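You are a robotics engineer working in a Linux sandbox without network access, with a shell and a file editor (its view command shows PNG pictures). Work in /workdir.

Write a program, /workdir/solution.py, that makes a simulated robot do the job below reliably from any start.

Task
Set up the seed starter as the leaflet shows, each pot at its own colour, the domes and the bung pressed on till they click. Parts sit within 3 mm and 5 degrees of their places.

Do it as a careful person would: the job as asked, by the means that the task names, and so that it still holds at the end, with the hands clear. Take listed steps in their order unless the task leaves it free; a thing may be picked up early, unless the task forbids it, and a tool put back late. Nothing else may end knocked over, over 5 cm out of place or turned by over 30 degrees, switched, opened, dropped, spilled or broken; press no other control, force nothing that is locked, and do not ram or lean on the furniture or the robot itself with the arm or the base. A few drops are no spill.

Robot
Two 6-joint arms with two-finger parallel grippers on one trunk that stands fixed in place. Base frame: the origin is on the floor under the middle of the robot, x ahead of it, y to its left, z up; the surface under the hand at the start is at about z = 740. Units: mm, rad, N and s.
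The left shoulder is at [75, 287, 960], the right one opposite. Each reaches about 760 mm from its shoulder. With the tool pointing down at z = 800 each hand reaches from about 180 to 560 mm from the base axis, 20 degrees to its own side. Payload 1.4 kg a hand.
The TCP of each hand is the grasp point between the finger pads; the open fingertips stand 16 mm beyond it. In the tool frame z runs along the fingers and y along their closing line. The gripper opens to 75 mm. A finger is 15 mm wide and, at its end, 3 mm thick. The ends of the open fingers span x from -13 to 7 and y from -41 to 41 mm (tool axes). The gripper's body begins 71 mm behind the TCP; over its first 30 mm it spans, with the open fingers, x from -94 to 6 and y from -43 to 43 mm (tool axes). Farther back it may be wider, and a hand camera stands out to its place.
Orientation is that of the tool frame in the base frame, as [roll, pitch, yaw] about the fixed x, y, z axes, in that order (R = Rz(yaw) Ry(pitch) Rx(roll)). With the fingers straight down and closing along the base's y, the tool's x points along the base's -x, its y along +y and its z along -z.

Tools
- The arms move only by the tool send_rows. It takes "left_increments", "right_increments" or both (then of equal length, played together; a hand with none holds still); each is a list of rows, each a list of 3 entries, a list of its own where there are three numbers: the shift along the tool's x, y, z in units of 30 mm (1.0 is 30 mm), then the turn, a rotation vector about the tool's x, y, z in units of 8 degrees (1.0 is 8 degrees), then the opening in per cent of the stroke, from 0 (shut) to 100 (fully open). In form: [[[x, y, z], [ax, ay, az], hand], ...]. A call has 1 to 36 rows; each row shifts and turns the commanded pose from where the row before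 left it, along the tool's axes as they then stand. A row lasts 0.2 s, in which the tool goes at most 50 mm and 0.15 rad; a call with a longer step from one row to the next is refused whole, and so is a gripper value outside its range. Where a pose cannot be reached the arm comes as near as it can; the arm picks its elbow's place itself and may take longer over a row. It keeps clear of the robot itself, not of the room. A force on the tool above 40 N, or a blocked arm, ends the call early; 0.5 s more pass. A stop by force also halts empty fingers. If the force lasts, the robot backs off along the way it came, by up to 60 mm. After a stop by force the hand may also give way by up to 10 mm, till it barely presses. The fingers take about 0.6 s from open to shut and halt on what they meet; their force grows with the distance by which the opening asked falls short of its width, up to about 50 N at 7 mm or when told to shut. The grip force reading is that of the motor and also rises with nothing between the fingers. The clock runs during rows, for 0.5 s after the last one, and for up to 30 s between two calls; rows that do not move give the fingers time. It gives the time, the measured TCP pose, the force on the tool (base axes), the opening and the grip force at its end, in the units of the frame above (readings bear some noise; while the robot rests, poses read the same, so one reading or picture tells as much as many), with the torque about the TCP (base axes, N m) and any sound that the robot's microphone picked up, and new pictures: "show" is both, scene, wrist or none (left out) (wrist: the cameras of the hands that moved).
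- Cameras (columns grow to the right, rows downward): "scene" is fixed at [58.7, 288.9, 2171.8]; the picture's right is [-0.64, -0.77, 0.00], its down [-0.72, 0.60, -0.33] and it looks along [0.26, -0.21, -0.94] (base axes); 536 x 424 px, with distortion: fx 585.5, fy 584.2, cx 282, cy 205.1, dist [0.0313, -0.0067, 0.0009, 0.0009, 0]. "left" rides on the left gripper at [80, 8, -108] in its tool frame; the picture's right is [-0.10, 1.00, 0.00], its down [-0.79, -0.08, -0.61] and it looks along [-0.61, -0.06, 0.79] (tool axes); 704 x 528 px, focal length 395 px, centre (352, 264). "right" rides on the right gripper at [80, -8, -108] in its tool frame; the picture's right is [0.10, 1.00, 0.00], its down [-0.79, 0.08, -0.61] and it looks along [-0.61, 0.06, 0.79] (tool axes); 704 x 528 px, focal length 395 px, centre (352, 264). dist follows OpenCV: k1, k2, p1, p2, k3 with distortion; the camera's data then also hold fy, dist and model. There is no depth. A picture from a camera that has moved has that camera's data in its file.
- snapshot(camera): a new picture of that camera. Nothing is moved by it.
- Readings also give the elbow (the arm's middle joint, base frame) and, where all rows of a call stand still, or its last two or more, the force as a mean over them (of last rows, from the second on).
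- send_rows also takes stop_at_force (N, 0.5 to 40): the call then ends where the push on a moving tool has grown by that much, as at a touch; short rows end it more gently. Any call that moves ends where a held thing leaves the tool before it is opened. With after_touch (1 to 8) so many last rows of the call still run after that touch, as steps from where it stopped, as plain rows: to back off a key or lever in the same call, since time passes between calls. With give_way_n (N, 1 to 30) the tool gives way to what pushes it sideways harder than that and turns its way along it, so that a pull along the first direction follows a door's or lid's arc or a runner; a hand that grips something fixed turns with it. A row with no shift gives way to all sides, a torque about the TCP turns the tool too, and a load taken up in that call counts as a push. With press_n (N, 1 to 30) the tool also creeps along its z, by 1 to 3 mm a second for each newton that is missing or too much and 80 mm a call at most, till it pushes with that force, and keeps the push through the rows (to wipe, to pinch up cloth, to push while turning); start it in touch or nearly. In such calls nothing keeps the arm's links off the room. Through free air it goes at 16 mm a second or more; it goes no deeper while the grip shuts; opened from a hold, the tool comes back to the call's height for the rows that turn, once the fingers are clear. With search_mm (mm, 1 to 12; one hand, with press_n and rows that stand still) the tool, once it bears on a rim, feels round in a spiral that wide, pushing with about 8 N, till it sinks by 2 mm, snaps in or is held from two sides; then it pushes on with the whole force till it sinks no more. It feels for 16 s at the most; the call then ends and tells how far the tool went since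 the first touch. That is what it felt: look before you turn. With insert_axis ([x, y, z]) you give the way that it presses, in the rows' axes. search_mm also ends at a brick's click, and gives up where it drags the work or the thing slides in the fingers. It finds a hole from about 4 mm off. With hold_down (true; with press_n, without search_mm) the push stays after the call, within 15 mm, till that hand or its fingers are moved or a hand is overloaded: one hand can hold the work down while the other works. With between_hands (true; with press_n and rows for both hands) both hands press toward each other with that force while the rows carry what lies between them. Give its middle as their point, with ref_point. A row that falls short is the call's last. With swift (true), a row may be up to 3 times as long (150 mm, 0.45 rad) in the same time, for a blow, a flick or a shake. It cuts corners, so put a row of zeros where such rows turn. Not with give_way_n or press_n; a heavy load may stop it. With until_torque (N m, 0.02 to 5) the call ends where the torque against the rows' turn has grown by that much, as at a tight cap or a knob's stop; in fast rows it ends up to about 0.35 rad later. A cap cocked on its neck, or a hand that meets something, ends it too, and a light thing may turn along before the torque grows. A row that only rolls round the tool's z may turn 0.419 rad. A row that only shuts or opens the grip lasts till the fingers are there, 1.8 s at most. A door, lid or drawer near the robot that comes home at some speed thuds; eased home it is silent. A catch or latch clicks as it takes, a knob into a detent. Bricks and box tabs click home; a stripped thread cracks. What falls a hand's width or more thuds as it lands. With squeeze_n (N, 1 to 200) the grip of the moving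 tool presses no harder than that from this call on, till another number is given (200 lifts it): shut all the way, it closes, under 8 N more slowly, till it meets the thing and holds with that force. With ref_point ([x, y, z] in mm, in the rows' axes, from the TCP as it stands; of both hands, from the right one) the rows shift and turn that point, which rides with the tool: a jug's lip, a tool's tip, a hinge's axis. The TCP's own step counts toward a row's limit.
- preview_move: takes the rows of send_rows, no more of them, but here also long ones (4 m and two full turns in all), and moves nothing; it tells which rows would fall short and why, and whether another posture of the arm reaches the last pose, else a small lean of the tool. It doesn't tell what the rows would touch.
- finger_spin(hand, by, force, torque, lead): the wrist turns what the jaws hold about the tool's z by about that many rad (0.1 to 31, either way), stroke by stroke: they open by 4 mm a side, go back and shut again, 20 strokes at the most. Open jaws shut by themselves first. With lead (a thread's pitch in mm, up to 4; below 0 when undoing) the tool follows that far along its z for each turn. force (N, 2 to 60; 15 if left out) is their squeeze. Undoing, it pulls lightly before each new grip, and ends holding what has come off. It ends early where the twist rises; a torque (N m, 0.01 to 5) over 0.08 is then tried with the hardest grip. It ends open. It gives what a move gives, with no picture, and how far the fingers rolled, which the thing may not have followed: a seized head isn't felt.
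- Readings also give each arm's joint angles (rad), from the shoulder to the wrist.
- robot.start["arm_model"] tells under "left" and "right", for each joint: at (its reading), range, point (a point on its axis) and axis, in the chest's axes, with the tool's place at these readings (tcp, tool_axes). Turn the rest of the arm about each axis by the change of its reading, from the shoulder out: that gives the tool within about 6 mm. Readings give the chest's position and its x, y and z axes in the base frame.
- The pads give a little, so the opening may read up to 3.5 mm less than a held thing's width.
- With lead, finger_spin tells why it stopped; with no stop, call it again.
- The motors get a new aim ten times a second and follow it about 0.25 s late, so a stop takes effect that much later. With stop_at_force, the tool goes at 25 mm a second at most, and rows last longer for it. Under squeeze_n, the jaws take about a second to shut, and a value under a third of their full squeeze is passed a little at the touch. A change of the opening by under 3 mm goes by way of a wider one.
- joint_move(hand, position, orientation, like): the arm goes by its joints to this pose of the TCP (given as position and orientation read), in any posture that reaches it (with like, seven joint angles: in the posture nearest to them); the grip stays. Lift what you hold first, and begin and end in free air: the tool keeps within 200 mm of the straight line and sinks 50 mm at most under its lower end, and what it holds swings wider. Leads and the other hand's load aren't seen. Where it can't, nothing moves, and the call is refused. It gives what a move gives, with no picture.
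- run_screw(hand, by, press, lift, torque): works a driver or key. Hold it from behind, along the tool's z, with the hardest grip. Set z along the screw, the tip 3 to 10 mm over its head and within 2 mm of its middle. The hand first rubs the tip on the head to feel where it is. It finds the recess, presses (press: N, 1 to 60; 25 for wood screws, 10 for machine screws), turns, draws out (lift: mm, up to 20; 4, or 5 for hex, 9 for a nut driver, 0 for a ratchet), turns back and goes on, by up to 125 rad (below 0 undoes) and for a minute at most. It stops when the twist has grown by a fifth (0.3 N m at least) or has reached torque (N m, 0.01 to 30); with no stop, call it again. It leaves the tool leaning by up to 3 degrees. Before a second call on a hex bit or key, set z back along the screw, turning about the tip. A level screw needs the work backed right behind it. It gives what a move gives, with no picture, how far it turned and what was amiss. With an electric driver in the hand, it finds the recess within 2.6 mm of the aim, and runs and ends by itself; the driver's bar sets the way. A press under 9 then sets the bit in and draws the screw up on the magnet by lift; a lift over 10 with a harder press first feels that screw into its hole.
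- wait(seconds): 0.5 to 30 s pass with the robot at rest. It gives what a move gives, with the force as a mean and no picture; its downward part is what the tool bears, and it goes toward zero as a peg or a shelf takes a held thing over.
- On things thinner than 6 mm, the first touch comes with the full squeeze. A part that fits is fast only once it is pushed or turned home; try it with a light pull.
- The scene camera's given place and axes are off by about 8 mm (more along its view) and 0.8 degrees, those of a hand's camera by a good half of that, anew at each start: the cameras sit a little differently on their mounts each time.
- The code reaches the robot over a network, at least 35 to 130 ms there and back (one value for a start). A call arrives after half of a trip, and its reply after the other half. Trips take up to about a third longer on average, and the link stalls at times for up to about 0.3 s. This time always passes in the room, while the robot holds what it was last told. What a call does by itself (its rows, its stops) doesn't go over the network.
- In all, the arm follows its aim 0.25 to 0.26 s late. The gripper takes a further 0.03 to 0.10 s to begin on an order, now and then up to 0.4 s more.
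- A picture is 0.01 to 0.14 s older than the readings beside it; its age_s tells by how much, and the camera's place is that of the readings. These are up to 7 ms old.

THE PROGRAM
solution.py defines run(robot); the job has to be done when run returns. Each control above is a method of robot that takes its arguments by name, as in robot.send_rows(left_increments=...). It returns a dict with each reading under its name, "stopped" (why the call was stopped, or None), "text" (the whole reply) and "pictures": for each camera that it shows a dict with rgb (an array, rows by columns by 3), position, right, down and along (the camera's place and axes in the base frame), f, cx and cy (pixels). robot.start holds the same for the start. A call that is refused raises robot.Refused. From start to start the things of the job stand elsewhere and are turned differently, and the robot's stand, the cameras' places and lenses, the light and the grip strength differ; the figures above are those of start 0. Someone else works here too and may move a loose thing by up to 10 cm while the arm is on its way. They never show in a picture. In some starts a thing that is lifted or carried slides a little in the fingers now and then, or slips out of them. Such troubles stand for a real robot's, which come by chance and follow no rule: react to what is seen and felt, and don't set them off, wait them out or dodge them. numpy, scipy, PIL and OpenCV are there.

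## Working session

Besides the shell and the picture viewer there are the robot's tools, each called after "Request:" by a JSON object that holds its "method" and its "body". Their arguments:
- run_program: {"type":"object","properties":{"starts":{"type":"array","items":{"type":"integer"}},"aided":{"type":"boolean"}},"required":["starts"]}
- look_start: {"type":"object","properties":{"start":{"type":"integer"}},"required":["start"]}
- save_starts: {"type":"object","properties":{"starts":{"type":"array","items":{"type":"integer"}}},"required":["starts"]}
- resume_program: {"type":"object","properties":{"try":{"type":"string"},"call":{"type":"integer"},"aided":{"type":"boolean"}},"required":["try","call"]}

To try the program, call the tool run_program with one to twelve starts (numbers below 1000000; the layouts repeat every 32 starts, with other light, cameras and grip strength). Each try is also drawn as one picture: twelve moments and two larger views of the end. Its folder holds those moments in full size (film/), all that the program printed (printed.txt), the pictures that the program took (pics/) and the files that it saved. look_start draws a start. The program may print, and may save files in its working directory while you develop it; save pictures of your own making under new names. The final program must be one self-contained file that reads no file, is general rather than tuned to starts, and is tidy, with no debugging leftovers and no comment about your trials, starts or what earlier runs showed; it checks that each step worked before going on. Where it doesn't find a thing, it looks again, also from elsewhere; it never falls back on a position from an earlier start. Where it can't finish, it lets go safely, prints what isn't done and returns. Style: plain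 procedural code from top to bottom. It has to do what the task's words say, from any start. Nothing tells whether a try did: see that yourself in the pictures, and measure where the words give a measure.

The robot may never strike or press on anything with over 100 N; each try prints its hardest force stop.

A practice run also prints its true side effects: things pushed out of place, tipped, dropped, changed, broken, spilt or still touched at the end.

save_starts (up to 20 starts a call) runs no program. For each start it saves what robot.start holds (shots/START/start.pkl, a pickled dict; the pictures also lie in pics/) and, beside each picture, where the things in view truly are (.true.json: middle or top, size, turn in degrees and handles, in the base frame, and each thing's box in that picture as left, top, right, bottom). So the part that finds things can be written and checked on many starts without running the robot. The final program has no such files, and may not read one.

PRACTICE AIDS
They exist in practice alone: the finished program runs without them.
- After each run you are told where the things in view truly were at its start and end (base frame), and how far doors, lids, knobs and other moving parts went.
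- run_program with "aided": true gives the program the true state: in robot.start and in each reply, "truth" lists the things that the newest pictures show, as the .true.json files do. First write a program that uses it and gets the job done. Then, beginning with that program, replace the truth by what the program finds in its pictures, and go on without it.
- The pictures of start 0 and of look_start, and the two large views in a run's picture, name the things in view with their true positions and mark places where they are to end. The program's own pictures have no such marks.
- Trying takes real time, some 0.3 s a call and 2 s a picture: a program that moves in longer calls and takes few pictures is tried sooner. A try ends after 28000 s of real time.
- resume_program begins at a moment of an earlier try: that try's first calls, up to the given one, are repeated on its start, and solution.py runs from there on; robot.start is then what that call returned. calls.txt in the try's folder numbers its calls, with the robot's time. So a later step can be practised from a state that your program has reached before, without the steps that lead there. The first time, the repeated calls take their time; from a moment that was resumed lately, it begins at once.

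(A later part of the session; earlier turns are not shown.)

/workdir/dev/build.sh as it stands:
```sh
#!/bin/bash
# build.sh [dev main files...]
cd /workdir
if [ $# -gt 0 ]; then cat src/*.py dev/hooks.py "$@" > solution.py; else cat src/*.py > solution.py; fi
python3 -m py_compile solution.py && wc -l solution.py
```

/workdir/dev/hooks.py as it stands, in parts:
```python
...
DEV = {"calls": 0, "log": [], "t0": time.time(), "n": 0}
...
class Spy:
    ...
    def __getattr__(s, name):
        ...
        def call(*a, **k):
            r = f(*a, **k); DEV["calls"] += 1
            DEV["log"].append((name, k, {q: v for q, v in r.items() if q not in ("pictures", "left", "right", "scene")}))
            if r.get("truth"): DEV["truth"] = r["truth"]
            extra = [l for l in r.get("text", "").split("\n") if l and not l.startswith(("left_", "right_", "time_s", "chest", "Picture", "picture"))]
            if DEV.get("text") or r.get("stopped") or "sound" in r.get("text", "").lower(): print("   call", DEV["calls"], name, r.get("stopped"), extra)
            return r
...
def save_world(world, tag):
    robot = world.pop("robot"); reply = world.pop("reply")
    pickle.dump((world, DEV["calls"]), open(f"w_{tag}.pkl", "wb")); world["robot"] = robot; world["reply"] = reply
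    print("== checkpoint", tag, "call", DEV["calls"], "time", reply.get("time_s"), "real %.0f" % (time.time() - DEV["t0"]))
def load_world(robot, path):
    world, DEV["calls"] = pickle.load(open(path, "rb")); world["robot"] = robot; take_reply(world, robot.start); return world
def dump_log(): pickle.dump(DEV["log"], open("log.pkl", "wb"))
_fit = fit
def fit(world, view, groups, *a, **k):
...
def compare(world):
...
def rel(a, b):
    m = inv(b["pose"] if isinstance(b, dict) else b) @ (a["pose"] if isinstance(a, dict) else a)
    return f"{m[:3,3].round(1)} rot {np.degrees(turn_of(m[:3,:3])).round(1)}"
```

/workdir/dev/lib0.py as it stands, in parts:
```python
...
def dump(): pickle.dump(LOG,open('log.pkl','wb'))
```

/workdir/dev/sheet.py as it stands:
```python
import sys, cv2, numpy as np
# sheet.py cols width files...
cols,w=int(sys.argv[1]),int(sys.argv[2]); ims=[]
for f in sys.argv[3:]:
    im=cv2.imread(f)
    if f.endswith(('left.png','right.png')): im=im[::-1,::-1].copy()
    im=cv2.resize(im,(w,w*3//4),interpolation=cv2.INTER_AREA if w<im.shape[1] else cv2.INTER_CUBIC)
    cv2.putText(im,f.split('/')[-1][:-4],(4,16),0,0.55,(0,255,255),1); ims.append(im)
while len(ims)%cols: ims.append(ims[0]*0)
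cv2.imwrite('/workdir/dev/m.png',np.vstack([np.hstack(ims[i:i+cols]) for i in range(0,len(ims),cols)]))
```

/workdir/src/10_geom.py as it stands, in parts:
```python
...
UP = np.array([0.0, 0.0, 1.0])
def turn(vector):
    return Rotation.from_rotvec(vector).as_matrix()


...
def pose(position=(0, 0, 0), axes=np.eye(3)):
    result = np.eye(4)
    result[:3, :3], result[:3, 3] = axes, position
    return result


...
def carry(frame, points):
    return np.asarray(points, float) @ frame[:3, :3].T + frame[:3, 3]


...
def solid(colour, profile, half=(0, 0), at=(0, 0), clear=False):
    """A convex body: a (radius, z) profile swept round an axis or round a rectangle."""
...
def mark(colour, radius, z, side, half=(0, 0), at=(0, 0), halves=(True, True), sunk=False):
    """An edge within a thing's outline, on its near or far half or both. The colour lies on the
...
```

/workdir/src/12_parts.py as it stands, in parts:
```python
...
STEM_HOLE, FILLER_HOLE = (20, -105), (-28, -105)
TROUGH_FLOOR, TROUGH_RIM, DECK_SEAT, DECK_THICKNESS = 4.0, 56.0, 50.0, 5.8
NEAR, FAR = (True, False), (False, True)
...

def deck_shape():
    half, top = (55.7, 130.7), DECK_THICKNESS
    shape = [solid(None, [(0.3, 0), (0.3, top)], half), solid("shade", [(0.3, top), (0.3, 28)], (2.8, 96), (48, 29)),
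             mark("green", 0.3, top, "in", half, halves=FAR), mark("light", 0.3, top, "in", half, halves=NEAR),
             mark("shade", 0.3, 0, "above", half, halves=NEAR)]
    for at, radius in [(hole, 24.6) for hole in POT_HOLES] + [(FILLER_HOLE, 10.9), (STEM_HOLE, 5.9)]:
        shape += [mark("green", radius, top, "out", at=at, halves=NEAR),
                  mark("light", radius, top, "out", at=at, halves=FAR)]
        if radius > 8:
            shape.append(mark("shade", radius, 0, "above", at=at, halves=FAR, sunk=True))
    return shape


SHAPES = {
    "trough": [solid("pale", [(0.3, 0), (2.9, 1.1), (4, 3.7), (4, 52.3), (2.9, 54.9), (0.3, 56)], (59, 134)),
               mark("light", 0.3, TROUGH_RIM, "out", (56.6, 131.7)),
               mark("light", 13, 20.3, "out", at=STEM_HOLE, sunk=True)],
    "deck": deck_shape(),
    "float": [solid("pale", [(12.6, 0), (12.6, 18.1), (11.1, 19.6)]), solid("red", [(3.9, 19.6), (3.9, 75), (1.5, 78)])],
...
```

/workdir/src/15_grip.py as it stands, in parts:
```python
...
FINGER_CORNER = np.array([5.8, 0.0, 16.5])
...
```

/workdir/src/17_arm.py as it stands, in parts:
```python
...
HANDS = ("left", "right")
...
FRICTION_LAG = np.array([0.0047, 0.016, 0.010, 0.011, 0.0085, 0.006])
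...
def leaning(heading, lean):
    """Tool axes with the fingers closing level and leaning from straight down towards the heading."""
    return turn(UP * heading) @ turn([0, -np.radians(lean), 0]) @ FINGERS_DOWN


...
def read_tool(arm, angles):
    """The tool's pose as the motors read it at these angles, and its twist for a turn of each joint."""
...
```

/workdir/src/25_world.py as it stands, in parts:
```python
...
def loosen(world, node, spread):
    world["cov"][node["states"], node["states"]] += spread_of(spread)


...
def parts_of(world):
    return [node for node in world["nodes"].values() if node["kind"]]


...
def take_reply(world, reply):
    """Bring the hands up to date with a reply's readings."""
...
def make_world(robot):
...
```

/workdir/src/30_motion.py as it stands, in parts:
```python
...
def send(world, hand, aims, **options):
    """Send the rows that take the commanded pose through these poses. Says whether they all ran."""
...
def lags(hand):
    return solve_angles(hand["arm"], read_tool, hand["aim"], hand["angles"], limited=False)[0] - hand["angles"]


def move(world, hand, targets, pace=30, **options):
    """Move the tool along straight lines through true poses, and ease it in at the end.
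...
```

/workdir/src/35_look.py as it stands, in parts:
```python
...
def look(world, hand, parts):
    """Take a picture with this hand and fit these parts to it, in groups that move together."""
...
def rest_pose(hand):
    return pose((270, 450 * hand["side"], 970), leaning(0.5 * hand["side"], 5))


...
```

View /workdir/dev/m.png

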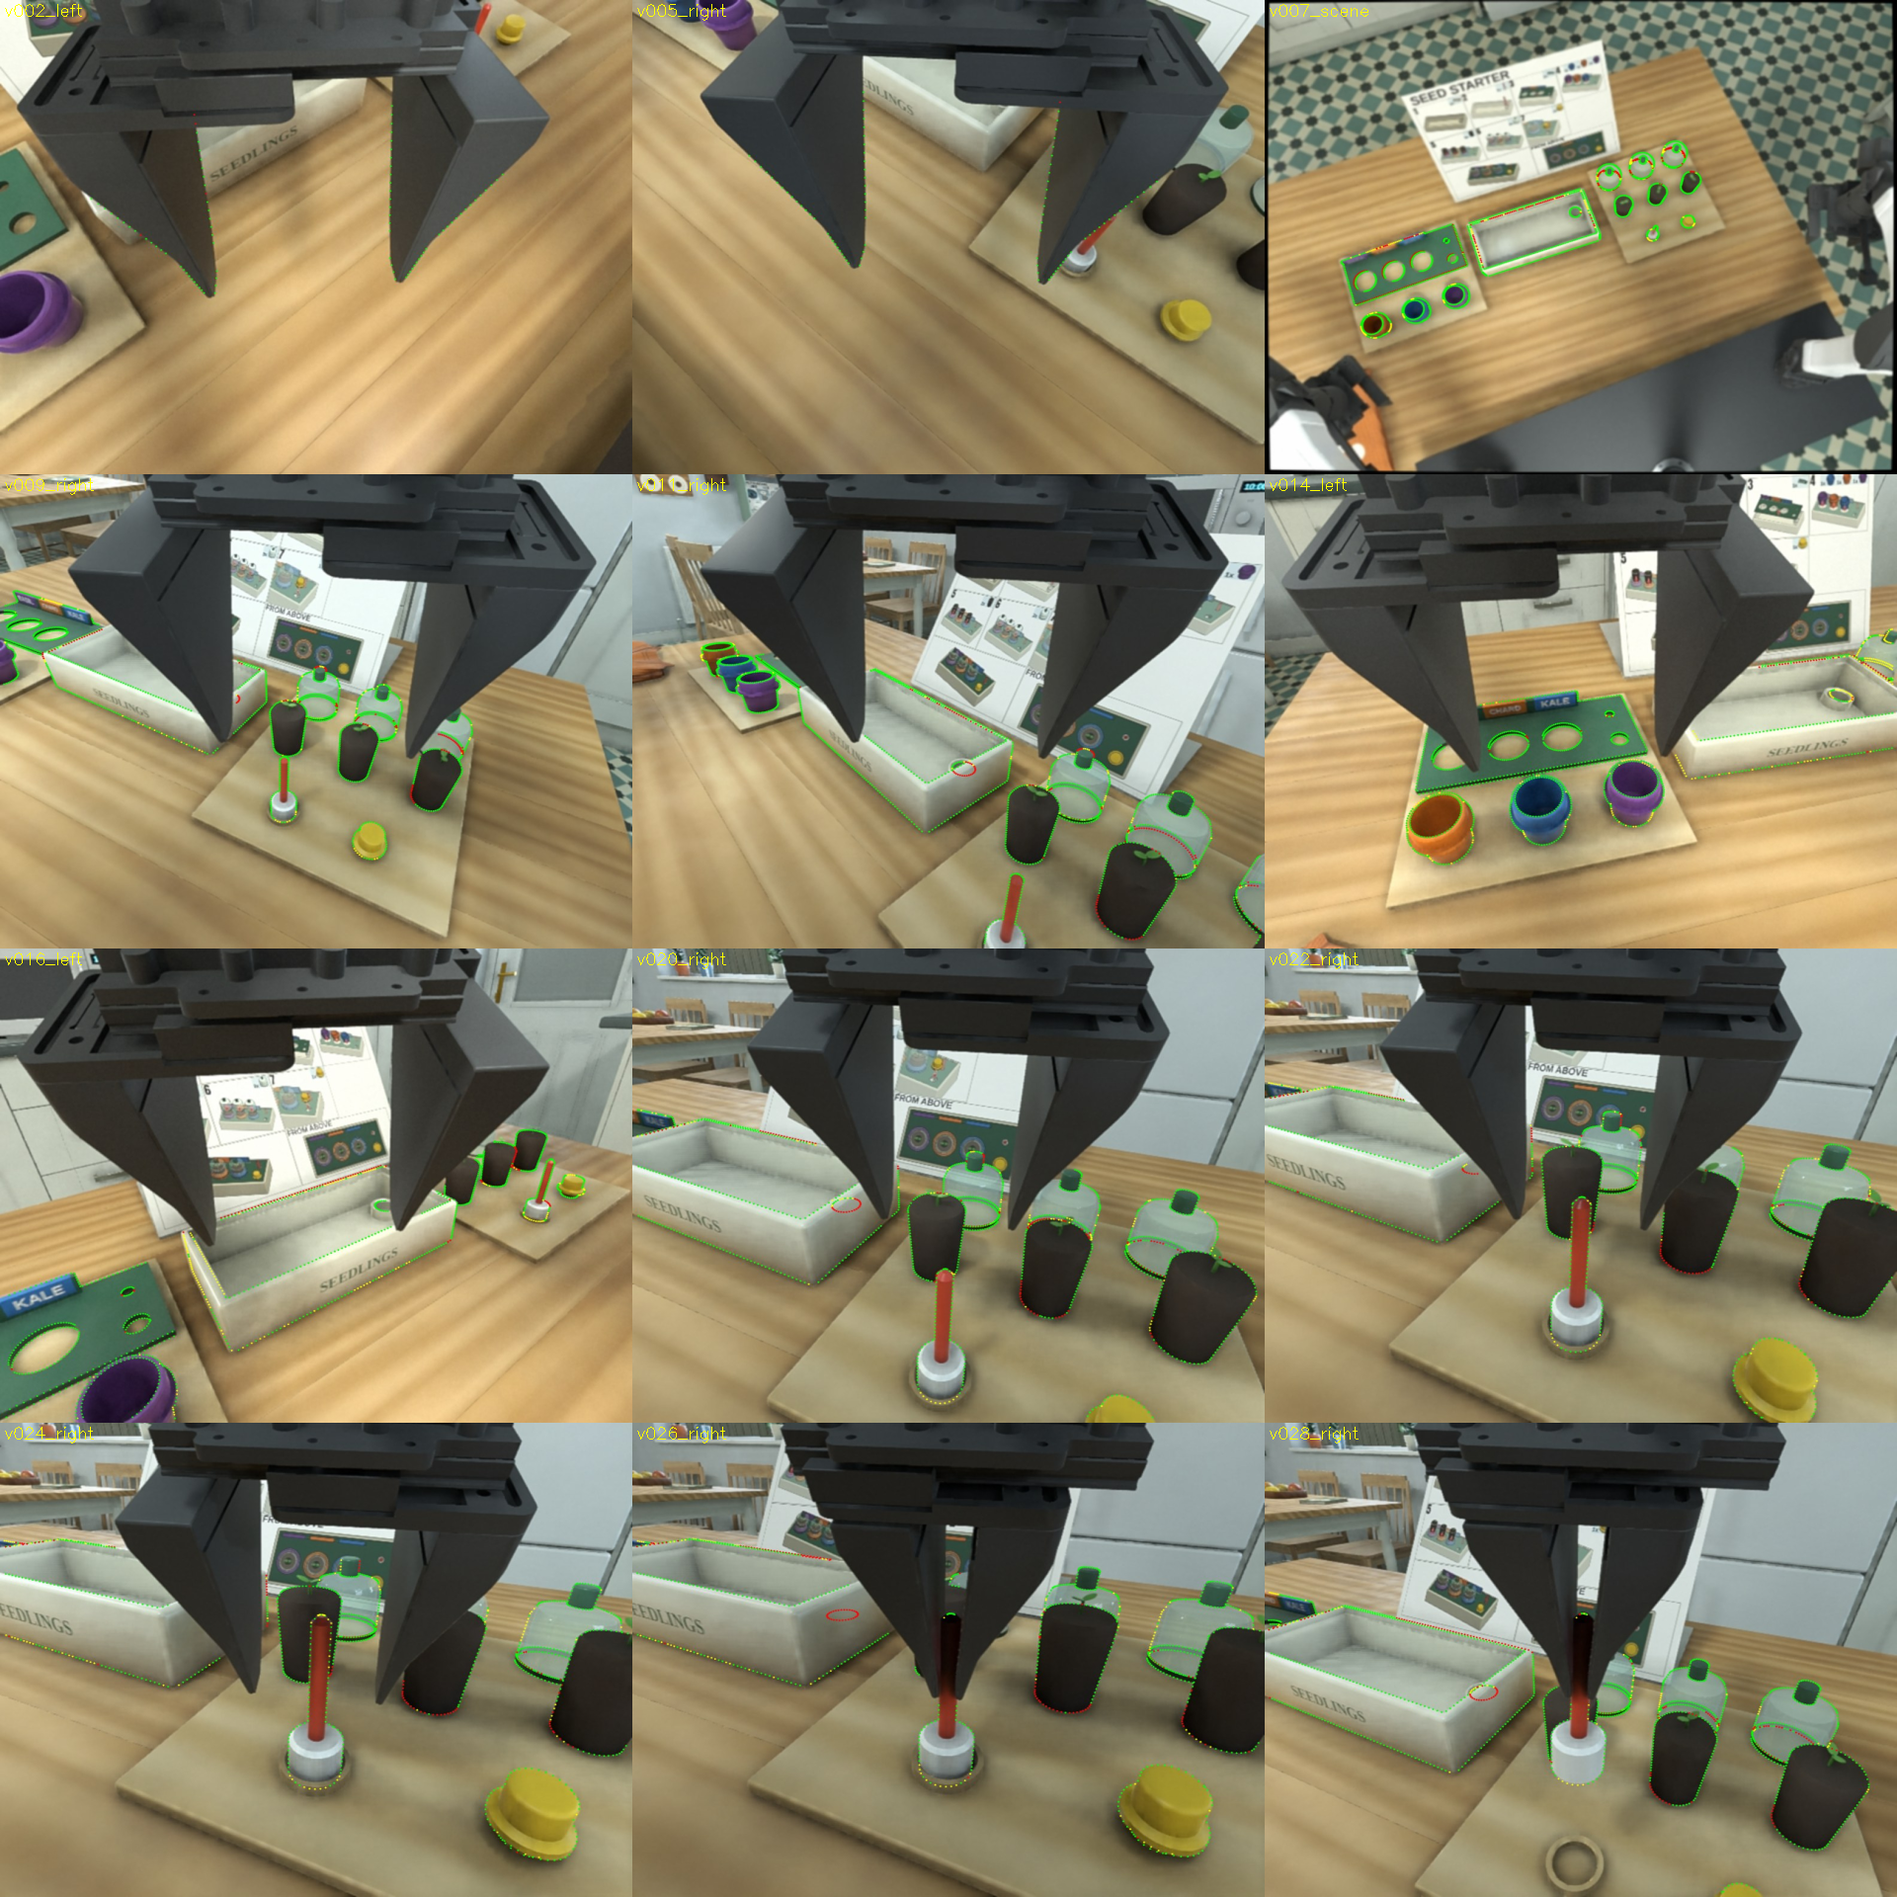

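```bash
cd /workdir; python3 - <<'EOF'
s=open('src/12_parts.py').read()
s=s.replace('''    "trough": [solid("pale", [(0.3, 0), (2.9, 1.1), (4, 3.7), (4, 52.3), (2.9, 54.9), (0.3, 56)], (59, 134)),
               mark("light", 0.3, TROUGH_RIM, "out", (56.6, 131.7)),
               mark("light", 13, 20.3, "out", at=STEM_HOLE, sunk=True)],
''','''    "trough": trough_shape(),
''')
s=s.replace('''def deck_shape():''','''def trough_shape():
    profile = [(0.3, 0), (2.9, 1.1), (4, 3.7), (4, 52.3), (2.9, 54.9), (0.3, 56)]
    walls = [solid(None, [(0.3, 2), (0.3, 55.6)], half, np.multiply(at, side))
             for half, at in (((1.5, 133), (58, 0)), ((58, 1.5), (0, 133))) for side in (-1, 1)]
    return [solid("pale", profile, (59, 134), clear=True), mark("light", 0.3, TROUGH_RIM, "out", (56.6, 131.7), sunk=True),
            mark("light", 13, RING_TOP, "out", at=STEM_HOLE), *walls]


def deck_shape():''')
s=s.replace("TROUGH_FLOOR, TROUGH_RIM, DECK_SEAT, DECK_THICKNESS = 4.0, 56.0, 50.0, 5.8","TROUGH_FLOOR, RING_TOP, DECK_SEAT, TROUGH_RIM, DECK_THICKNESS = 4.0, 20.3, 50.0, 56.0, 5.8")
open('src/12_parts.py','w').write(s)
s=open('dev/hooks.py').read()
s=s.replace('''world["robot"] = robot; take_reply(world, robot.start); return world''','''world["robot"] = robot; take_reply(world, robot.start)
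    for p in parts_of(world): p["shape"] = SHAPES[p["kind"]]
    return world''')
s=s.replace('''("left_", "right_", "time_s",''','''("left_", "right_", "right joints", "left joints", "time_s",''')
open('dev/hooks.py','w').write(s)
EOF
cat > dev/util.py <<'EOF'
def grasp_pose(place, heading, lean, tip, at=(0, 0)):
    axes = leaning(heading, lean)
    pad = carry(place, [*at, tip]) + UP * (axes @ ([0, 0, 10] - FINGER_CORNER))[2]
    return pose(pad - axes @ [0, 0, 10], axes)
def heading_to(hand, point):
    x, y = (point - hand["arm"]["points"][0])[:2]
    return np.arctan2(y, x)
def view_pose(hand, point, heading, lean=30, away=330, below=16, aside=0):
    axes = leaning(heading + aside, lean)
    down = np.radians(52.3 - lean + below)
    eye = point - away * np.array([np.cos(heading) * np.cos(down), np.sin(heading) * np.cos(down), -np.sin(down)])
    return pose(eye - axes @ [80, 0, -108], axes)
def holding_pose(part, point, heading):
    axis = part["local"][:3, 2]
    axes = leaning(heading, np.degrees(np.arctan2(-axis[0], -axis[2])))
    axes = turn(np.cross(axes @ axis, UP)) @ axes
    return pose(point - axes @ part["local"][:3, 3], axes)
def state(world, hand):
    r = world["reply"]; n = hand["name"]
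    return f"F {r[n+'_force']} open {r[n+'_opening']} gf {r[n+'_grip_force']} lag {lags(hand)*1e3} aim-read {hand['aim'][:3,3]-hand['reading'][:3,3]} q {hand['angles'].round(2).tolist()}"
EOF
cat > dev/e5.py <<'EOF'
def run(robot):
    robot = Spy(robot); world = load_world(robot, "/workdir/runs/010_start5/w_held.pkl"); N = world["nodes"]; L, R = N["left"], N["right"]
    part, trough = N["float"], N["trough"]
    spot = lambda z: carry(trough["pose"], [*STEM_HOLE, z])
    hd = heading_to(R, spot(0))
    move(world, L, [view_pose(L, spot(30), -.9, 25, 330, 16, -.2)]); print(state(world, L))
    move(world, R, [holding_pose(part, spot(90), hd)]); loosen(world, part, (.5, .5, .5, 1, 1, 0))
    look(world, R, parts_of(world))
    for z in (45, 30, 25):
        move(world, R, [holding_pose(part, spot(z), hd)], pace=12); print("arrive", rel(part, pose(spot(z))), state(world, R))
        look(world, R, parts_of(world)); print("own look", rel(part, pose(spot(z))))
        look(world, L, parts_of(world)); print("other look", rel(part, pose(spot(z))), "in hand", rel(part, R))
    save_world(world, "over")
    DEV["text"] = True
    for z in (20, 15, 10, 5, 0):
        move(world, R, [holding_pose(part, spot(z), hd)], pace=12); print("arrive", z, rel(part, pose(spot(0))), state(world, R))
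    look(world, R, parts_of(world)); print("own look", rel(part, pose(spot(0)))); compare(world)
    dump_log()
EOF
dev/build.sh dev/util.py dev/e5.py
```

```text
947 solution.py
```

Request:
{"method": "resume_program", "body": {"try": "010_start5", "call": 28, "aided": true}}

```text
start 5: the program ran to its end; ended at 90 s after 18 calls; force stops 0; side effects: seed float is still touched; picture: runs/011_start5/film.png
truly, at the start (base frame, mm): seed starter trough middle [552.0, 67.0, 768.0], turned -92.0 degrees; water level float middle [450.0, -185.0, 787.0], turned -90.0 degrees; seed starter deck middle [592.0, 369.0, 762.0], turned -90.0 degrees; purple starter pot middle [468.0, 279.0, 772.0], turned -90.0 degrees; compost block middle [535.0, -145.0, 782.0], turned -90.0 degrees; orange starter pot middle [468.0, 459.0, 772.0], turned -90.0 degrees; compost block middle [535.0, -230.0, 782.0], turned -40.0 degrees; blue starter pot middle [468.0, 369.0, 772.0], turned -90.0 degrees; compost block middle [535.0, -315.0, 782.0], turned 10.0 degrees; seedling dome middle [623.0, -145.0, 780.0], turned -90.0 degrees; seedling dome middle [623.0, -230.0, 780.0], turned -90.0 degrees; seedling dome middle [623.0, -315.0, 780.0], turned -90.0 degrees; filler bung middle [450.0, -275.0, 761.0], turned -90.0 degrees; seed dome board middle [535.0, -230.0, 747.0], turned -90.0 degrees
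truly, at the end (base frame, mm): seed starter trough middle [552.0, 67.0, 768.0], turned -92.0 degrees; water level float middle [569.0, -38.0, 787.0], turned -77.0 degrees; seed starter deck middle [592.0, 369.0, 762.0], turned -90.0 degrees; purple starter pot middle [468.0, 279.0, 772.0], turned -90.0 degrees; compost block middle [535.0, -145.0, 782.0], turned -90.0 degrees; orange starter pot middle [468.0, 459.0, 772.0], turned -90.0 degrees; compost block middle [535.0, -230.0, 782.0], turned -40.0 degrees; blue starter pot middle [468.0, 369.0, 772.0], turned -90.0 degrees; compost block middle [535.0, -315.0, 782.0], turned 10.0 degrees; seedling dome middle [623.0, -145.0, 780.0], turned -90.0 degrees; seedling dome middle [623.0, -230.0, 780.0], turned -90.0 degrees; seedling dome middle [623.0, -315.0, 780.0], turned -90.0 degrees; filler bung middle [450.0, -275.0, 761.0], turned -90.0 degrees; seed dome board middle [535.0, -230.0, 747.0], turned -90.0 degrees; seed starter leaflet middle [791.0, 3.0, 873.0], turned -92.0 degrees; seed pot board middle [540.0, 369.0, 744.0], turned -90.0 degrees
hand [18.5  0.  58.2] rot [  22.3 -156.3   -5.1]
arrive [0.9 0.1 3. ] rot [-0.2 -0.2 11.1] F [-1.4, -1.0, -0.1] open 6.6 gf 42.8 lag [ 3.2 14.6  3.9  0.4  5.  -1.5] aim-read [-3.1 -0.5 -9.2] q [0.46, 1.14, 0.68, 0.91, 1.52, 0.03]
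  fit v039_right 1.3s trough:0.81/251/1.8 deck:0.96/52/2.6 block 1:0.69/13/1.3 dome 1:0.88/190/1.4 float:0.43/62/0.1
own look [1.1 0.9 4.2] rot [ 0.  -0.4 11.1]
  fit v040_left 0.9s trough:0.93/174/0.2 bung:0.92/8/0.2 block 1:0.71/47/0.2 block 2:0.72/33/0.2 block 3:0.87/27/0.2 dome 1:0.89/46/0.2 dome 2:0.77/81/0.2 dome 3:0.79/55/0.2 float:0.25/35/0.2
other look [1.1 1.  4.1] rot [ 0.  -0.4 11.1] in hand [18.3  0.1 58.3] rot [  22.3 -156.5   -5.1]
== checkpoint over call 40 time 82.7 real 65
   call 41 send_rows None []
arrive 20 [ 0.9 -1.1 12.4] rot [ 0.  -0.  10.7] F [8.2, 3.6, 0.1] open 6.6 gf 42.7 lag [-2.4 10.9 -9.7 13.9  4.4  5.7] aim-read [-1.4 -2.7 -3.8] q [0.46, 1.15, 0.72, 0.86, 1.52, 0.03]
   call 42 send_rows None []
arrive 15 [-0.6  0.7 12.5] rot [-0.   0.1 10.8] F [-7.3, -3.6, -1.1] open 6.6 gf 42.3 lag [  2.9   8.1 -14.1  16.4   3.1   2.5] aim-read [-1.9  0.4 -1. ] q [0.47, 1.15, 0.72, 0.87, 1.52, 0.04]
   call 43 send_rows None []
arrive 10 [ 1.1 -2.3  8.3] rot [-0.   0.1 10.6] F [-3.2, -2.1, 0.6] open 6.6 gf 42.8 lag [ -0.2   3.7  12.6 -10.7   3.2  -6.1] aim-read [-0.7 -1.4 -5.3] q [0.46, 1.15, 0.73, 0.85, 1.52, 0.03]
   call 44 send_rows None []
arrive 5 [-0.1  0.4  7.7] rot [-0.1 -0.1 11. ] F [-1.0, -1.2, 0.8] open 6.6 gf 42.8 lag [  3.4   5.7  17.1 -19.7   1.8  -5.1] aim-read [-1.2  0.9 -7.3] q [0.47, 1.15, 0.74, 0.85, 1.52, 0.03]
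   call 45 send_rows None []
arrive 0 [ 1.4 -1.4  6.9] rot [-0.1 -0.1 10.8] F [5.3, 2.4, 7.5] open 6.6 gf 43.1 lag [ -2.   19.   31.3 -33.9   0.5  -4.1] aim-read [ -2.2  -2.6 -18.1] q [0.46, 1.15, 0.74, 0.84, 1.52, 0.03]
   call 46 send_rows None []
  fit v046_right 0.9s trough:0.70/229/2.6 deck:0.90/19/3.6 block 1:0.67/18/2.2 dome 1:0.92/150/2.5 float:0.40/45/0.0
own look [0.1 0.3 8. ] rot [-0.1 -0.1 11. ]
  vs truth: trough [0.3 0.6 0.3] tilt 0.1/0 yaw -0.2; deck [ 1.   2.8 -0.3] tilt 0.1/0 yaw -0.1; purple [ 0.6  2.9 -0.2] tilt 0.0/0; orange [ 0.9  3.  -0. ] tilt 0.0/0; blue [0.7 2.8 0. ] tilt 0.0/0; bung [-0.9  0.8  0.1] tilt 0.0/0; block 1 [-0.3  0.5  0.1] tilt 0.0/0; block 2 [-0.6  0.4  0. ] tilt 0.0/0; block 3 [-0.9  0.6  0. ] tilt 0.0/0; dome 1 [-0.4  0.3  0. ] tilt 0.0/0; dome 2 [-0.7  0.4 -0.2] tilt 0.0/0; dome 3 [-0.6  0.3 -0.1] tilt 0.0/0; float [-0.6  0.3  0.1] tilt 0.2/2
```

```bash
cd /workdir; grep -v "vs truth" runs/011_start5/printed.txt | cut -c1-260 | head -16;  python3 dev/sheet.py 2 960 runs/011_start5/v0{33,34,39,40,46}*.jpg runs/011_start5/film/11*
```

```text
F [-3.7, 1.7, -0.4] open 74.9 gf 0.0 lag [  5.2  14.3 -10.6  10.7  -8.4  -6.3] aim-read [-2.2 -3.  -3.8] q [0.53, 0.6, 1.24, 0.87, 1.32, -0.41]
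  fit v031_right 1.3s trough:0.84/256/3.4 deck:0.96/109/3.8 dome 1:0.85/178/3.4 float:0.46/61/1.0
arrive [-2.4 -0.4 -9.9] rot [-0.  1. 11.] F [7.0, 3.7, 0.7] open 6.6 gf 43.4 lag [  5.7  -3.6  12.4 -10.8  -3.4  -5.4] aim-read [-1.5  3.2 -1.2] q [0.46, 1.15, 0.62, 0.97, 1.51, 0.03]
  fit v033_right 1.5s trough:0.81/258/0.7 deck:0.97/61/1.3 block 1:0.82/17/0.7 dome 1:0.86/212/0.8 float:0.36/61/0.4
own look [ -2.8  -0.8 -12.2] rot [-0.4  1.2 10.9]
  fit v034_left 1.0s trough:0.93/177/3.0 bung:0.81/8/6.1 block 1:0.73/47/4.9 block 2:0.75/33/5.8 block 3:0.84/27/6.8 dome 1:0.91/45/5.1 dome 2:0.79/83/7.0 dome 3:0.78/55/6.1 float:0.24/35/3.8
other look [ -2.8  -0.7 -12.1] rot [-0.4  1.2 11. ] in hand [18.1  0.1 58.8] rot [  22.2 -155.9   -5.2]
arrive [-4.  -1.2 -8.6] rot [-0.2  1.  11. ] F [0.5, 0.2, 0.1] open 6.6 gf 42.9 lag [  4.9 -26.9   1.1  -9.2  -1.9  -5.3] aim-read [ 3.4  4.9 14.9] q [0.46, 1.13, 0.72, 0.89, 1.51, 0.03]
  fit v036_right 1.2s trough:0.73/241/1.3 deck:0.96/50/2.0 block 1:0.71/21/0.8 dome 1:0.88/177/0.9 float:0.31/54/0.0
own look [-4.2 -1.1 -9.3] rot [-0.4  1.1 11. ]
  fit v037_left 1.8s trough:0.95/167/0.3 bung:0.71/8/0.6 block 1:0.66/47/0.5 block 2:0.70/33/0.6 block 3:0.89/27/0.6 dome 1:0.96/22/0.5 dome 2:0.90/56/0.6 dome 3:0.83/36/0.5 float:0.32/34/0.8
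other look [-4.8 -1.4 -8.6] rot [-0.2  0.8 11. ] in hand [18.5  0.  58.2] rot [  22.3 -156.3   -5.1]
arrive [0.9 0.1 3. ] rot [-0.2 -0.2 11.1] F [-1.4, -1.0, -0.1] open 6.6 gf 42.8 lag [ 3.2 14.6  3.9  0.4  5.  -1.5] aim-read [-3.1 -0.5 -9.2] q [0.46, 1.14, 0.68, 0.91, 1.52, 0.03]
  fit v039_right 1.3s trough:0.81/251/1.8 deck:0.96/52/2.6 block 1:0.69/13/1.3 dome 1:0.88/190/1.4 float:0.43/62/0.1
own look [1.1 0.9 4.2] rot [ 0.  -0.4 11.1]
  fit v040_left 0.9s trough:0.93/174/0.2 bung:0.92/8/0.2 block 1:0.71/47/0.2 block 2:0.72/33/0.2 block 3:0.87/27/0.2 dome 1:0.89/46/0.2 dome 2:0.77/81/0.2 dome 3:0.79/55/0.2 float:0.25/35/0.2
```

View /workdir/dev/m.png

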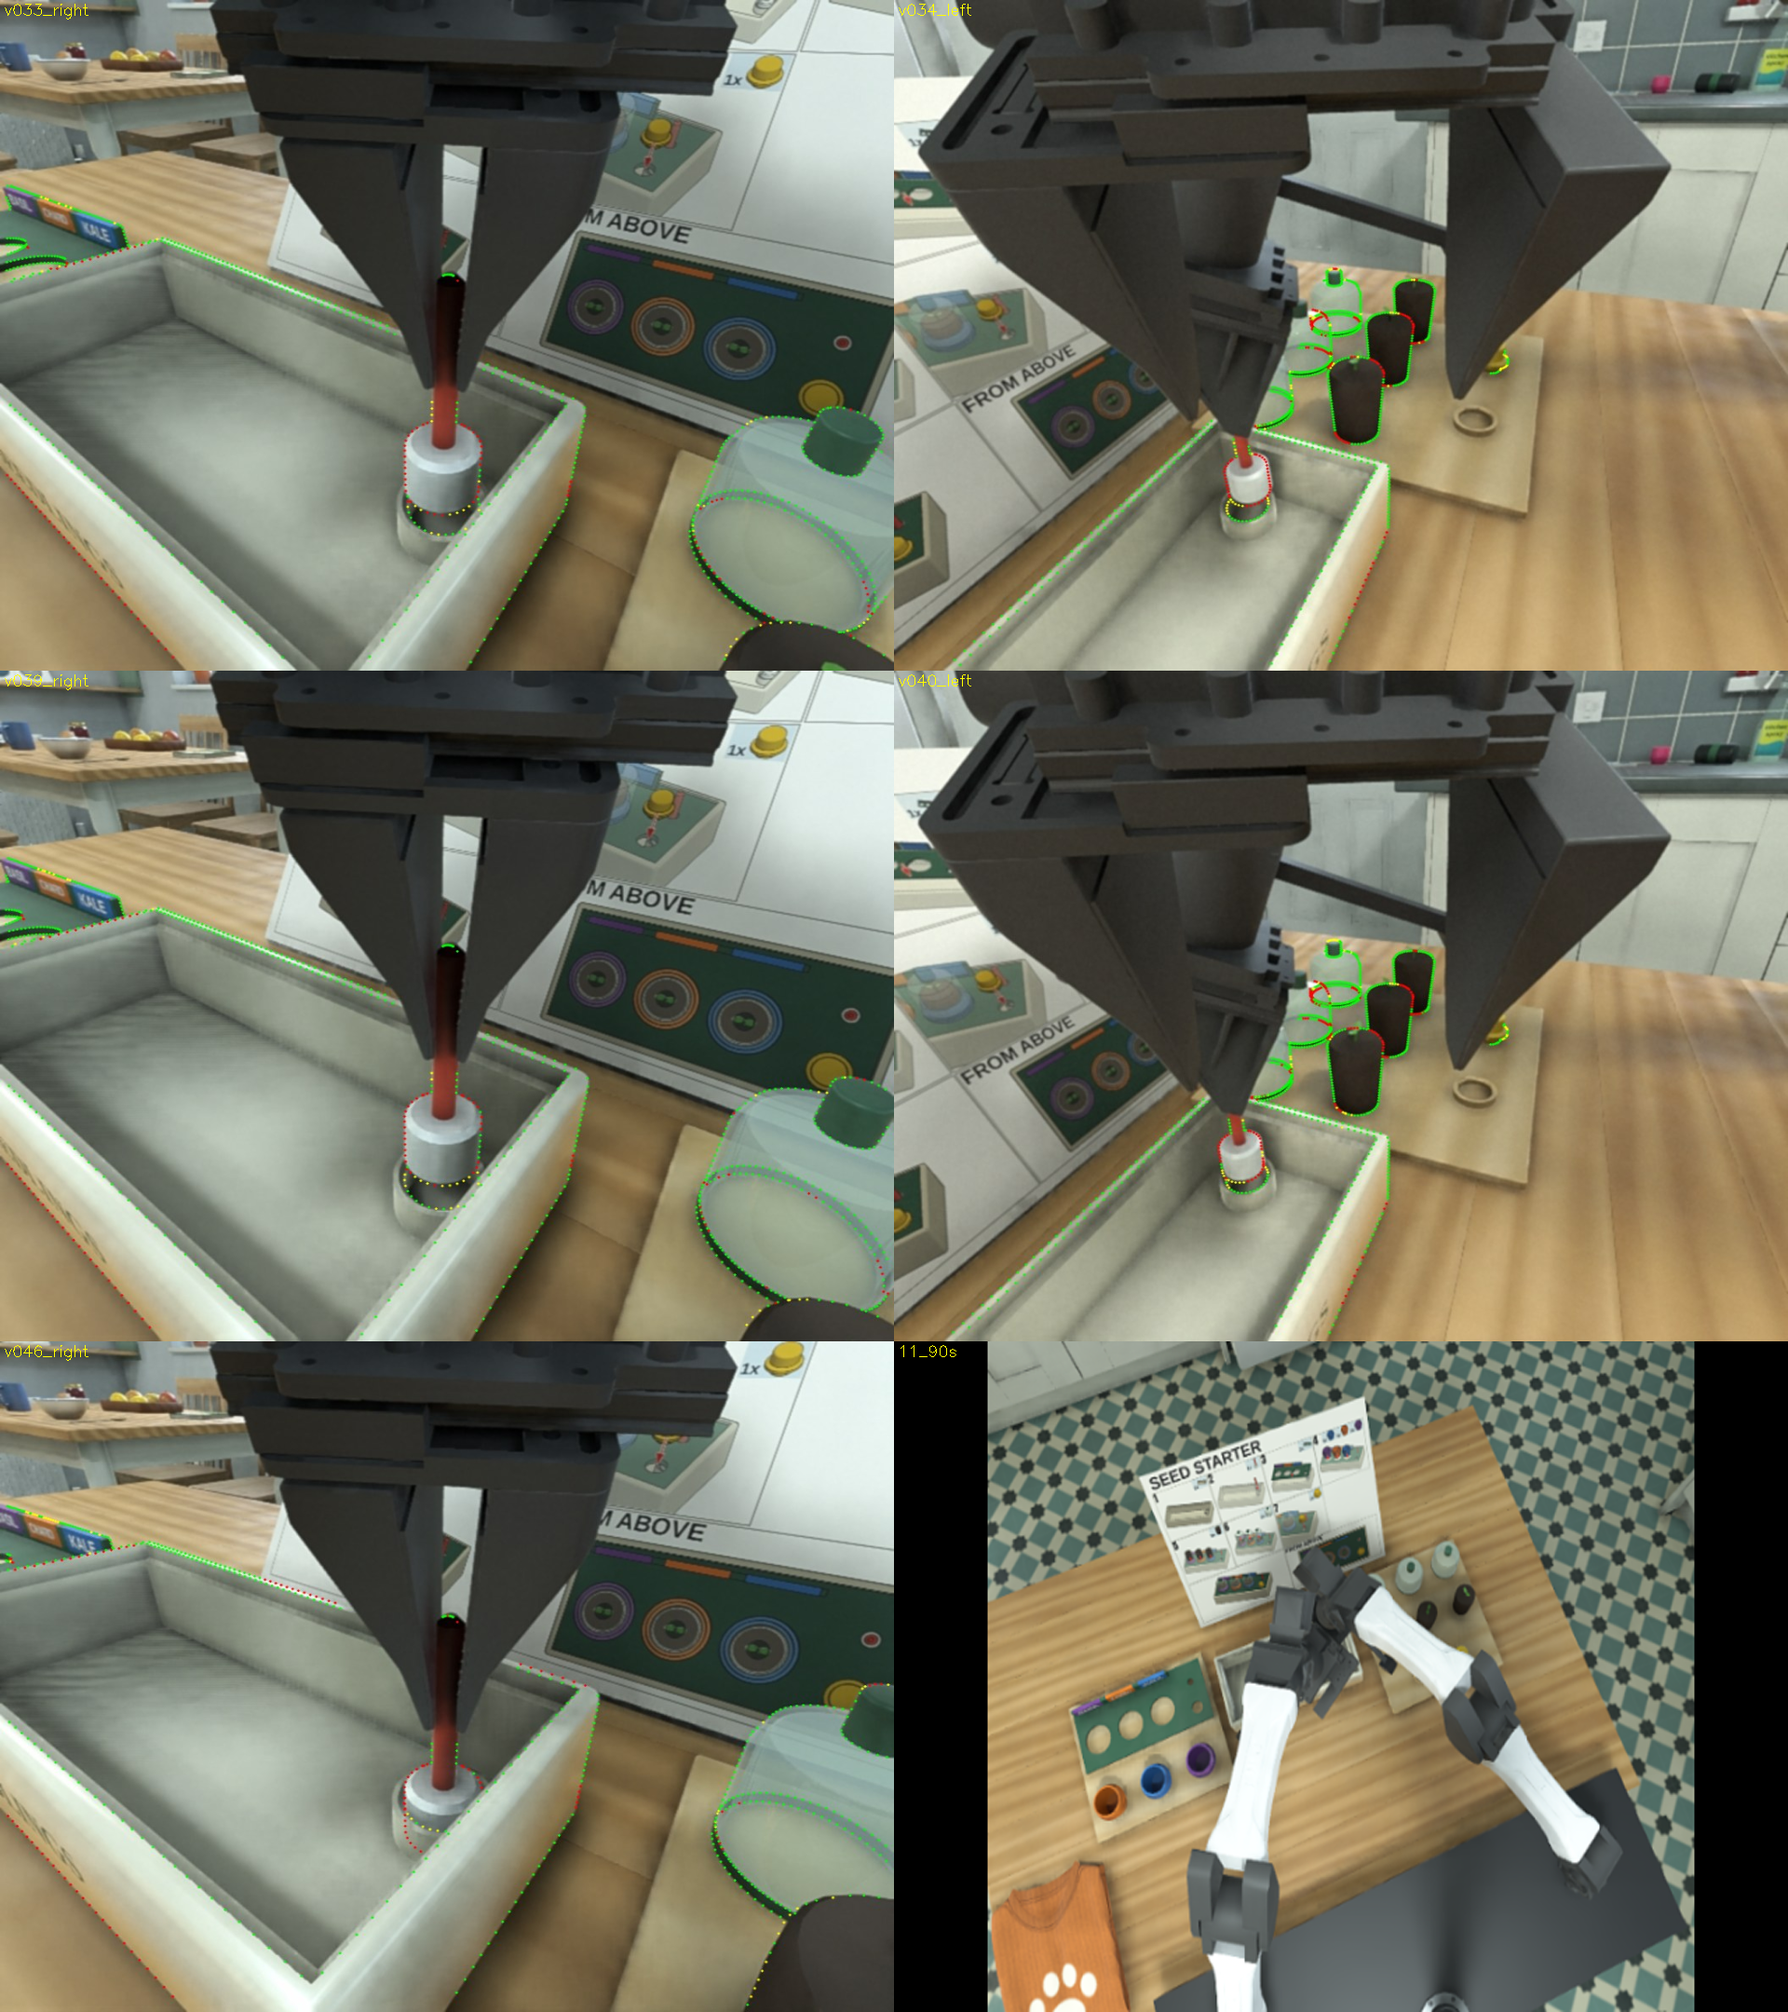

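```bash
cd /workdir; cat > dev/e6.py <<'EOF'
def run(robot):
    robot = Spy(robot); world = make_world(robot); rng = np.random.default_rng(1); rec = []
    for name in HANDS:
        hand = world["nodes"][name]; arm = hand["arm"]
        for rad, ln in ((400, 25), (500, 25), (580, 32), (670, 52)):
            hd = -hand["side"] * .3
            T = pose(arm["points"][0] * [1, 1, 0] + [rad * np.cos(hd), rad * np.sin(hd), 915], leaning(hd, ln))
            move(world, hand, [T]); q0 = hand["angles"].copy()
            for k in range(10):
                s = rng.choice([-1, 1], 6); n = [1, 3, 6][k % 3]; amp = np.array([.012, .02, .03, .025, .02, .02])
                a = np.array([read_tool(arm, q0 - s * (amp + FRICTION_LAG))[0]] * 2)
                send(world, hand, [a[0], a[0]]); qa = hand["angles"].copy(); la = lags(hand)
                send(world, hand, [read_tool(arm, qa + s * FRICTION_LAG + s * amp * i / n)[0] for i in range(n + 1)])
                rec.append((name, rad, n, s, hand["angles"] - qa, lags(hand), la, -read_tool(arm, q0)[1][2, 1:4]))
        move(world, hand, [rest_pose(hand)])
    pickle.dump(rec, open("rec.pkl", "wb"))
EOF
dev/build.sh dev/util.py dev/e6.py
```

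```text
945 solution.py
```

Request:
{"method": "run_program", "body": {"starts": [5,6,7]}}

```text
start 5: the program ran to its end; ended at 226 s after 170 calls; force stops 0; side effects: none; picture: runs/012_start5/film.png
truly, at the start (base frame, mm): seed starter trough middle [552.0, 67.0, 768.0], turned -92.0 degrees; water level float middle [450.0, -185.0, 787.0], turned -90.0 degrees; seed starter deck middle [592.0, 369.0, 762.0], turned -90.0 degrees; purple starter pot middle [468.0, 279.0, 772.0], turned -90.0 degrees; compost block middle [535.0, -145.0, 782.0], turned -90.0 degrees; orange starter pot middle [468.0, 459.0, 772.0], turned -90.0 degrees; compost block middle [535.0, -230.0, 782.0], turned -40.0 degrees; blue starter pot middle [468.0, 369.0, 772.0], turned -90.0 degrees; compost block middle [535.0, -315.0, 782.0], turned 10.0 degrees; seedling dome middle [623.0, -145.0, 780.0], turned -90.0 degrees; seedling dome middle [623.0, -230.0, 780.0], turned -90.0 degrees; seedling dome middle [623.0, -315.0, 780.0], turned -90.0 degrees; filler bung middle [450.0, -275.0, 761.0], turned -90.0 degrees; seed dome board middle [535.0, -230.0, 747.0], turned -90.0 degrees
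truly, at the end (base frame, mm): seed starter trough middle [552.0, 67.0, 768.0], turned -92.0 degrees; water level float middle [450.0, -185.0, 787.0], turned -90.0 degrees; seed starter deck middle [592.0, 369.0, 762.0], turned -90.0 degrees; purple starter pot middle [468.0, 279.0, 772.0], turned -90.0 degrees; compost block middle [535.0, -145.0, 782.0], turned -90.0 degrees; orange starter pot middle [468.0, 459.0, 772.0], turned -90.0 degrees; compost block middle [535.0, -230.0, 782.0], turned -40.0 degrees; blue starter pot middle [468.0, 369.0, 772.0], turned -90.0 degrees; compost block middle [535.0, -315.0, 782.0], turned 10.0 degrees; seedling dome middle [623.0, -145.0, 780.0], turned -90.0 degrees; seedling dome middle [623.0, -230.0, 780.0], turned -90.0 degrees; seedling dome middle [623.0, -315.0, 780.0], turned -90.0 degrees; filler bung middle [450.0, -275.0, 761.0], turned -90.0 degrees; orange t-shirt middle [271.0, 611.0, 751.0], its own corners (two of the hem, then the upper outer ends) [[390.0, 635.0, 753.0], [388.0, 570.0, 749.0], [302.0, 541.0, 749.0], [303.0, 684.0, 751.0]], the middle of its top edge [396.0, 614.0, 748.0], 27% lying open; seed pot board middle [540.0, 369.0, 744.0], turned -90.0 degrees; seed dome board middle [535.0, -230.0, 747.0], turned -90.0 degrees

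start 6: the program ran to its end; ended at 231 s after 170 calls; force stops 0; side effects: none; picture: runs/012_start6/film.png
truly, at the start (base frame, mm): seed starter trough middle [555.0, 66.0, 768.0], turned -91.0 degrees; water level float middle [452.0, -186.0, 787.0], turned -92.0 degrees; seed starter deck middle [577.0, 381.0, 762.0], turned -89.0 degrees; purple starter pot middle [454.0, 289.0, 772.0], turned -89.0 degrees; compost block middle [538.0, -148.0, 782.0], turned -92.0 degrees; orange starter pot middle [451.0, 469.0, 772.0], turned -89.0 degrees; compost block middle [535.0, -233.0, 782.0], turned -42.0 degrees; blue starter pot middle [453.0, 379.0, 772.0], turned -89.0 degrees; compost block middle [532.0, -318.0, 782.0], turned 8.0 degrees; seedling dome middle [626.0, -151.0, 780.0], turned -92.0 degrees; seedling dome middle [623.0, -236.0, 780.0], turned -92.0 degrees; seedling dome middle [620.0, -321.0, 780.0], turned -92.0 degrees; filler bung middle [449.0, -275.0, 761.0], turned -92.0 degrees; orange t-shirt middle [271.0, 611.0, 751.0], its own corners (two of the hem, then the upper outer ends) [[390.0, 635.0, 753.0], [388.0, 570.0, 749.0], [302.0, 541.0, 749.0], [303.0, 684.0, 751.0]], the middle of its top edge [396.0, 614.0, 748.0], 27% lying open; seed pot board middle [525.0, 380.0, 744.0], turned -89.0 degrees
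truly, at the end (base frame, mm): seed starter trough middle [555.0, 66.0, 768.0], turned -91.0 degrees; water level float middle [452.0, -186.0, 787.0], turned -92.0 degrees; seed starter deck middle [577.0, 381.0, 762.0], turned -89.0 degrees; purple starter pot middle [454.0, 289.0, 772.0], turned -89.0 degrees; compost block middle [538.0, -148.0, 782.0], turned -92.0 degrees; orange starter pot middle [451.0, 469.0, 772.0], turned -89.0 degrees; compost block middle [535.0, -233.0, 782.0], turned -42.0 degrees; blue starter pot middle [453.0, 379.0, 772.0], turned -89.0 degrees; compost block middle [532.0, -318.0, 782.0], turned 8.0 degrees; seedling dome middle [626.0, -151.0, 780.0], turned -92.0 degrees; seedling dome middle [623.0, -236.0, 780.0], turned -92.0 degrees; seedling dome middle [620.0, -321.0, 780.0], turned -92.0 degrees; filler bung middle [449.0, -275.0, 761.0], turned -92.0 degrees; orange t-shirt middle [271.0, 611.0, 751.0], its own corners (two of the hem, then the upper outer ends) [[390.0, 635.0, 753.0], [388.0, 570.0, 749.0], [302.0, 541.0, 749.0], [303.0, 684.0, 751.0]], the middle of its top edge [396.0, 614.0, 748.0], 27% lying open; seed pot board middle [525.0, 380.0, 744.0], turned -89.0 degrees; seed dome board middle [535.0, -233.0, 747.0], turned -92.0 degrees

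start 7: the program ran to its end; ended at 222 s after 170 calls; force stops 0; side effects: none; picture: runs/012_start7/film.png
truly, at the start (base frame, mm): seed starter trough middle [553.0, 63.0, 768.0], turned -92.0 degrees; water level float middle [450.0, -185.0, 787.0], turned -90.0 degrees; seed starter deck middle [590.0, 379.0, 762.0], turned -88.0 degrees; purple starter pot middle [468.0, 285.0, 772.0], turned -88.0 degrees; compost block middle [535.0, -145.0, 782.0], turned -90.0 degrees; orange starter pot middle [463.0, 465.0, 772.0], turned -88.0 degrees; compost block middle [535.0, -230.0, 782.0], turned -40.0 degrees; blue starter pot middle [466.0, 375.0, 772.0], turned -88.0 degrees; compost block middle [535.0, -315.0, 782.0], turned 10.0 degrees; seedling dome middle [623.0, -145.0, 780.0], turned -90.0 degrees; seedling dome middle [623.0, -230.0, 780.0], turned -90.0 degrees; seedling dome middle [623.0, -315.0, 780.0], turned -90.0 degrees; filler bung middle [450.0, -275.0, 761.0], turned -90.0 degrees; orange t-shirt middle [271.0, 611.0, 751.0], its own corners (two of the hem, then the upper outer ends) [[390.0, 635.0, 753.0], [388.0, 570.0, 749.0], [302.0, 541.0, 749.0], [303.0, 684.0, 751.0]], the middle of its top edge [396.0, 614.0, 748.0], 27% lying open; seed pot board middle [538.0, 377.0, 744.0], turned -88.0 degrees; seed dome board middle [535.0, -230.0, 747.0], turned -90.0 degrees
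truly, at the end (base frame, mm): seed starter trough middle [553.0, 63.0, 768.0], turned -92.0 degrees; water level float middle [450.0, -185.0, 787.0], turned -90.0 degrees; seed starter deck middle [590.0, 379.0, 762.0], turned -88.0 degrees; purple starter pot middle [468.0, 285.0, 772.0], turned -88.0 degrees; compost block middle [535.0, -145.0, 782.0], turned -90.0 degrees; orange starter pot middle [463.0, 465.0, 772.0], turned -88.0 degrees; compost block middle [535.0, -230.0, 782.0], turned -40.0 degrees; blue starter pot middle [466.0, 375.0, 772.0], turned -88.0 degrees; compost block middle [535.0, -315.0, 782.0], turned 10.0 degrees; seedling dome middle [623.0, -145.0, 780.0], turned -90.0 degrees; seedling dome middle [623.0, -230.0, 780.0], turned -90.0 degrees; seedling dome middle [623.0, -315.0, 780.0], turned -90.0 degrees; filler bung middle [450.0, -275.0, 761.0], turned -90.0 degrees; orange t-shirt middle [271.0, 611.0, 751.0], its own corners (two of the hem, then the upper outer ends) [[390.0, 635.0, 753.0], [388.0, 570.0, 749.0], [302.0, 541.0, 749.0], [303.0, 684.0, 751.0]], the middle of its top edge [396.0, 614.0, 748.0], 27% lying open; seed pot board middle [538.0, 377.0, 744.0], turned -88.0 degrees; seed dome board middle [535.0, -230.0, 747.0], turned -90.0 degrees
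```

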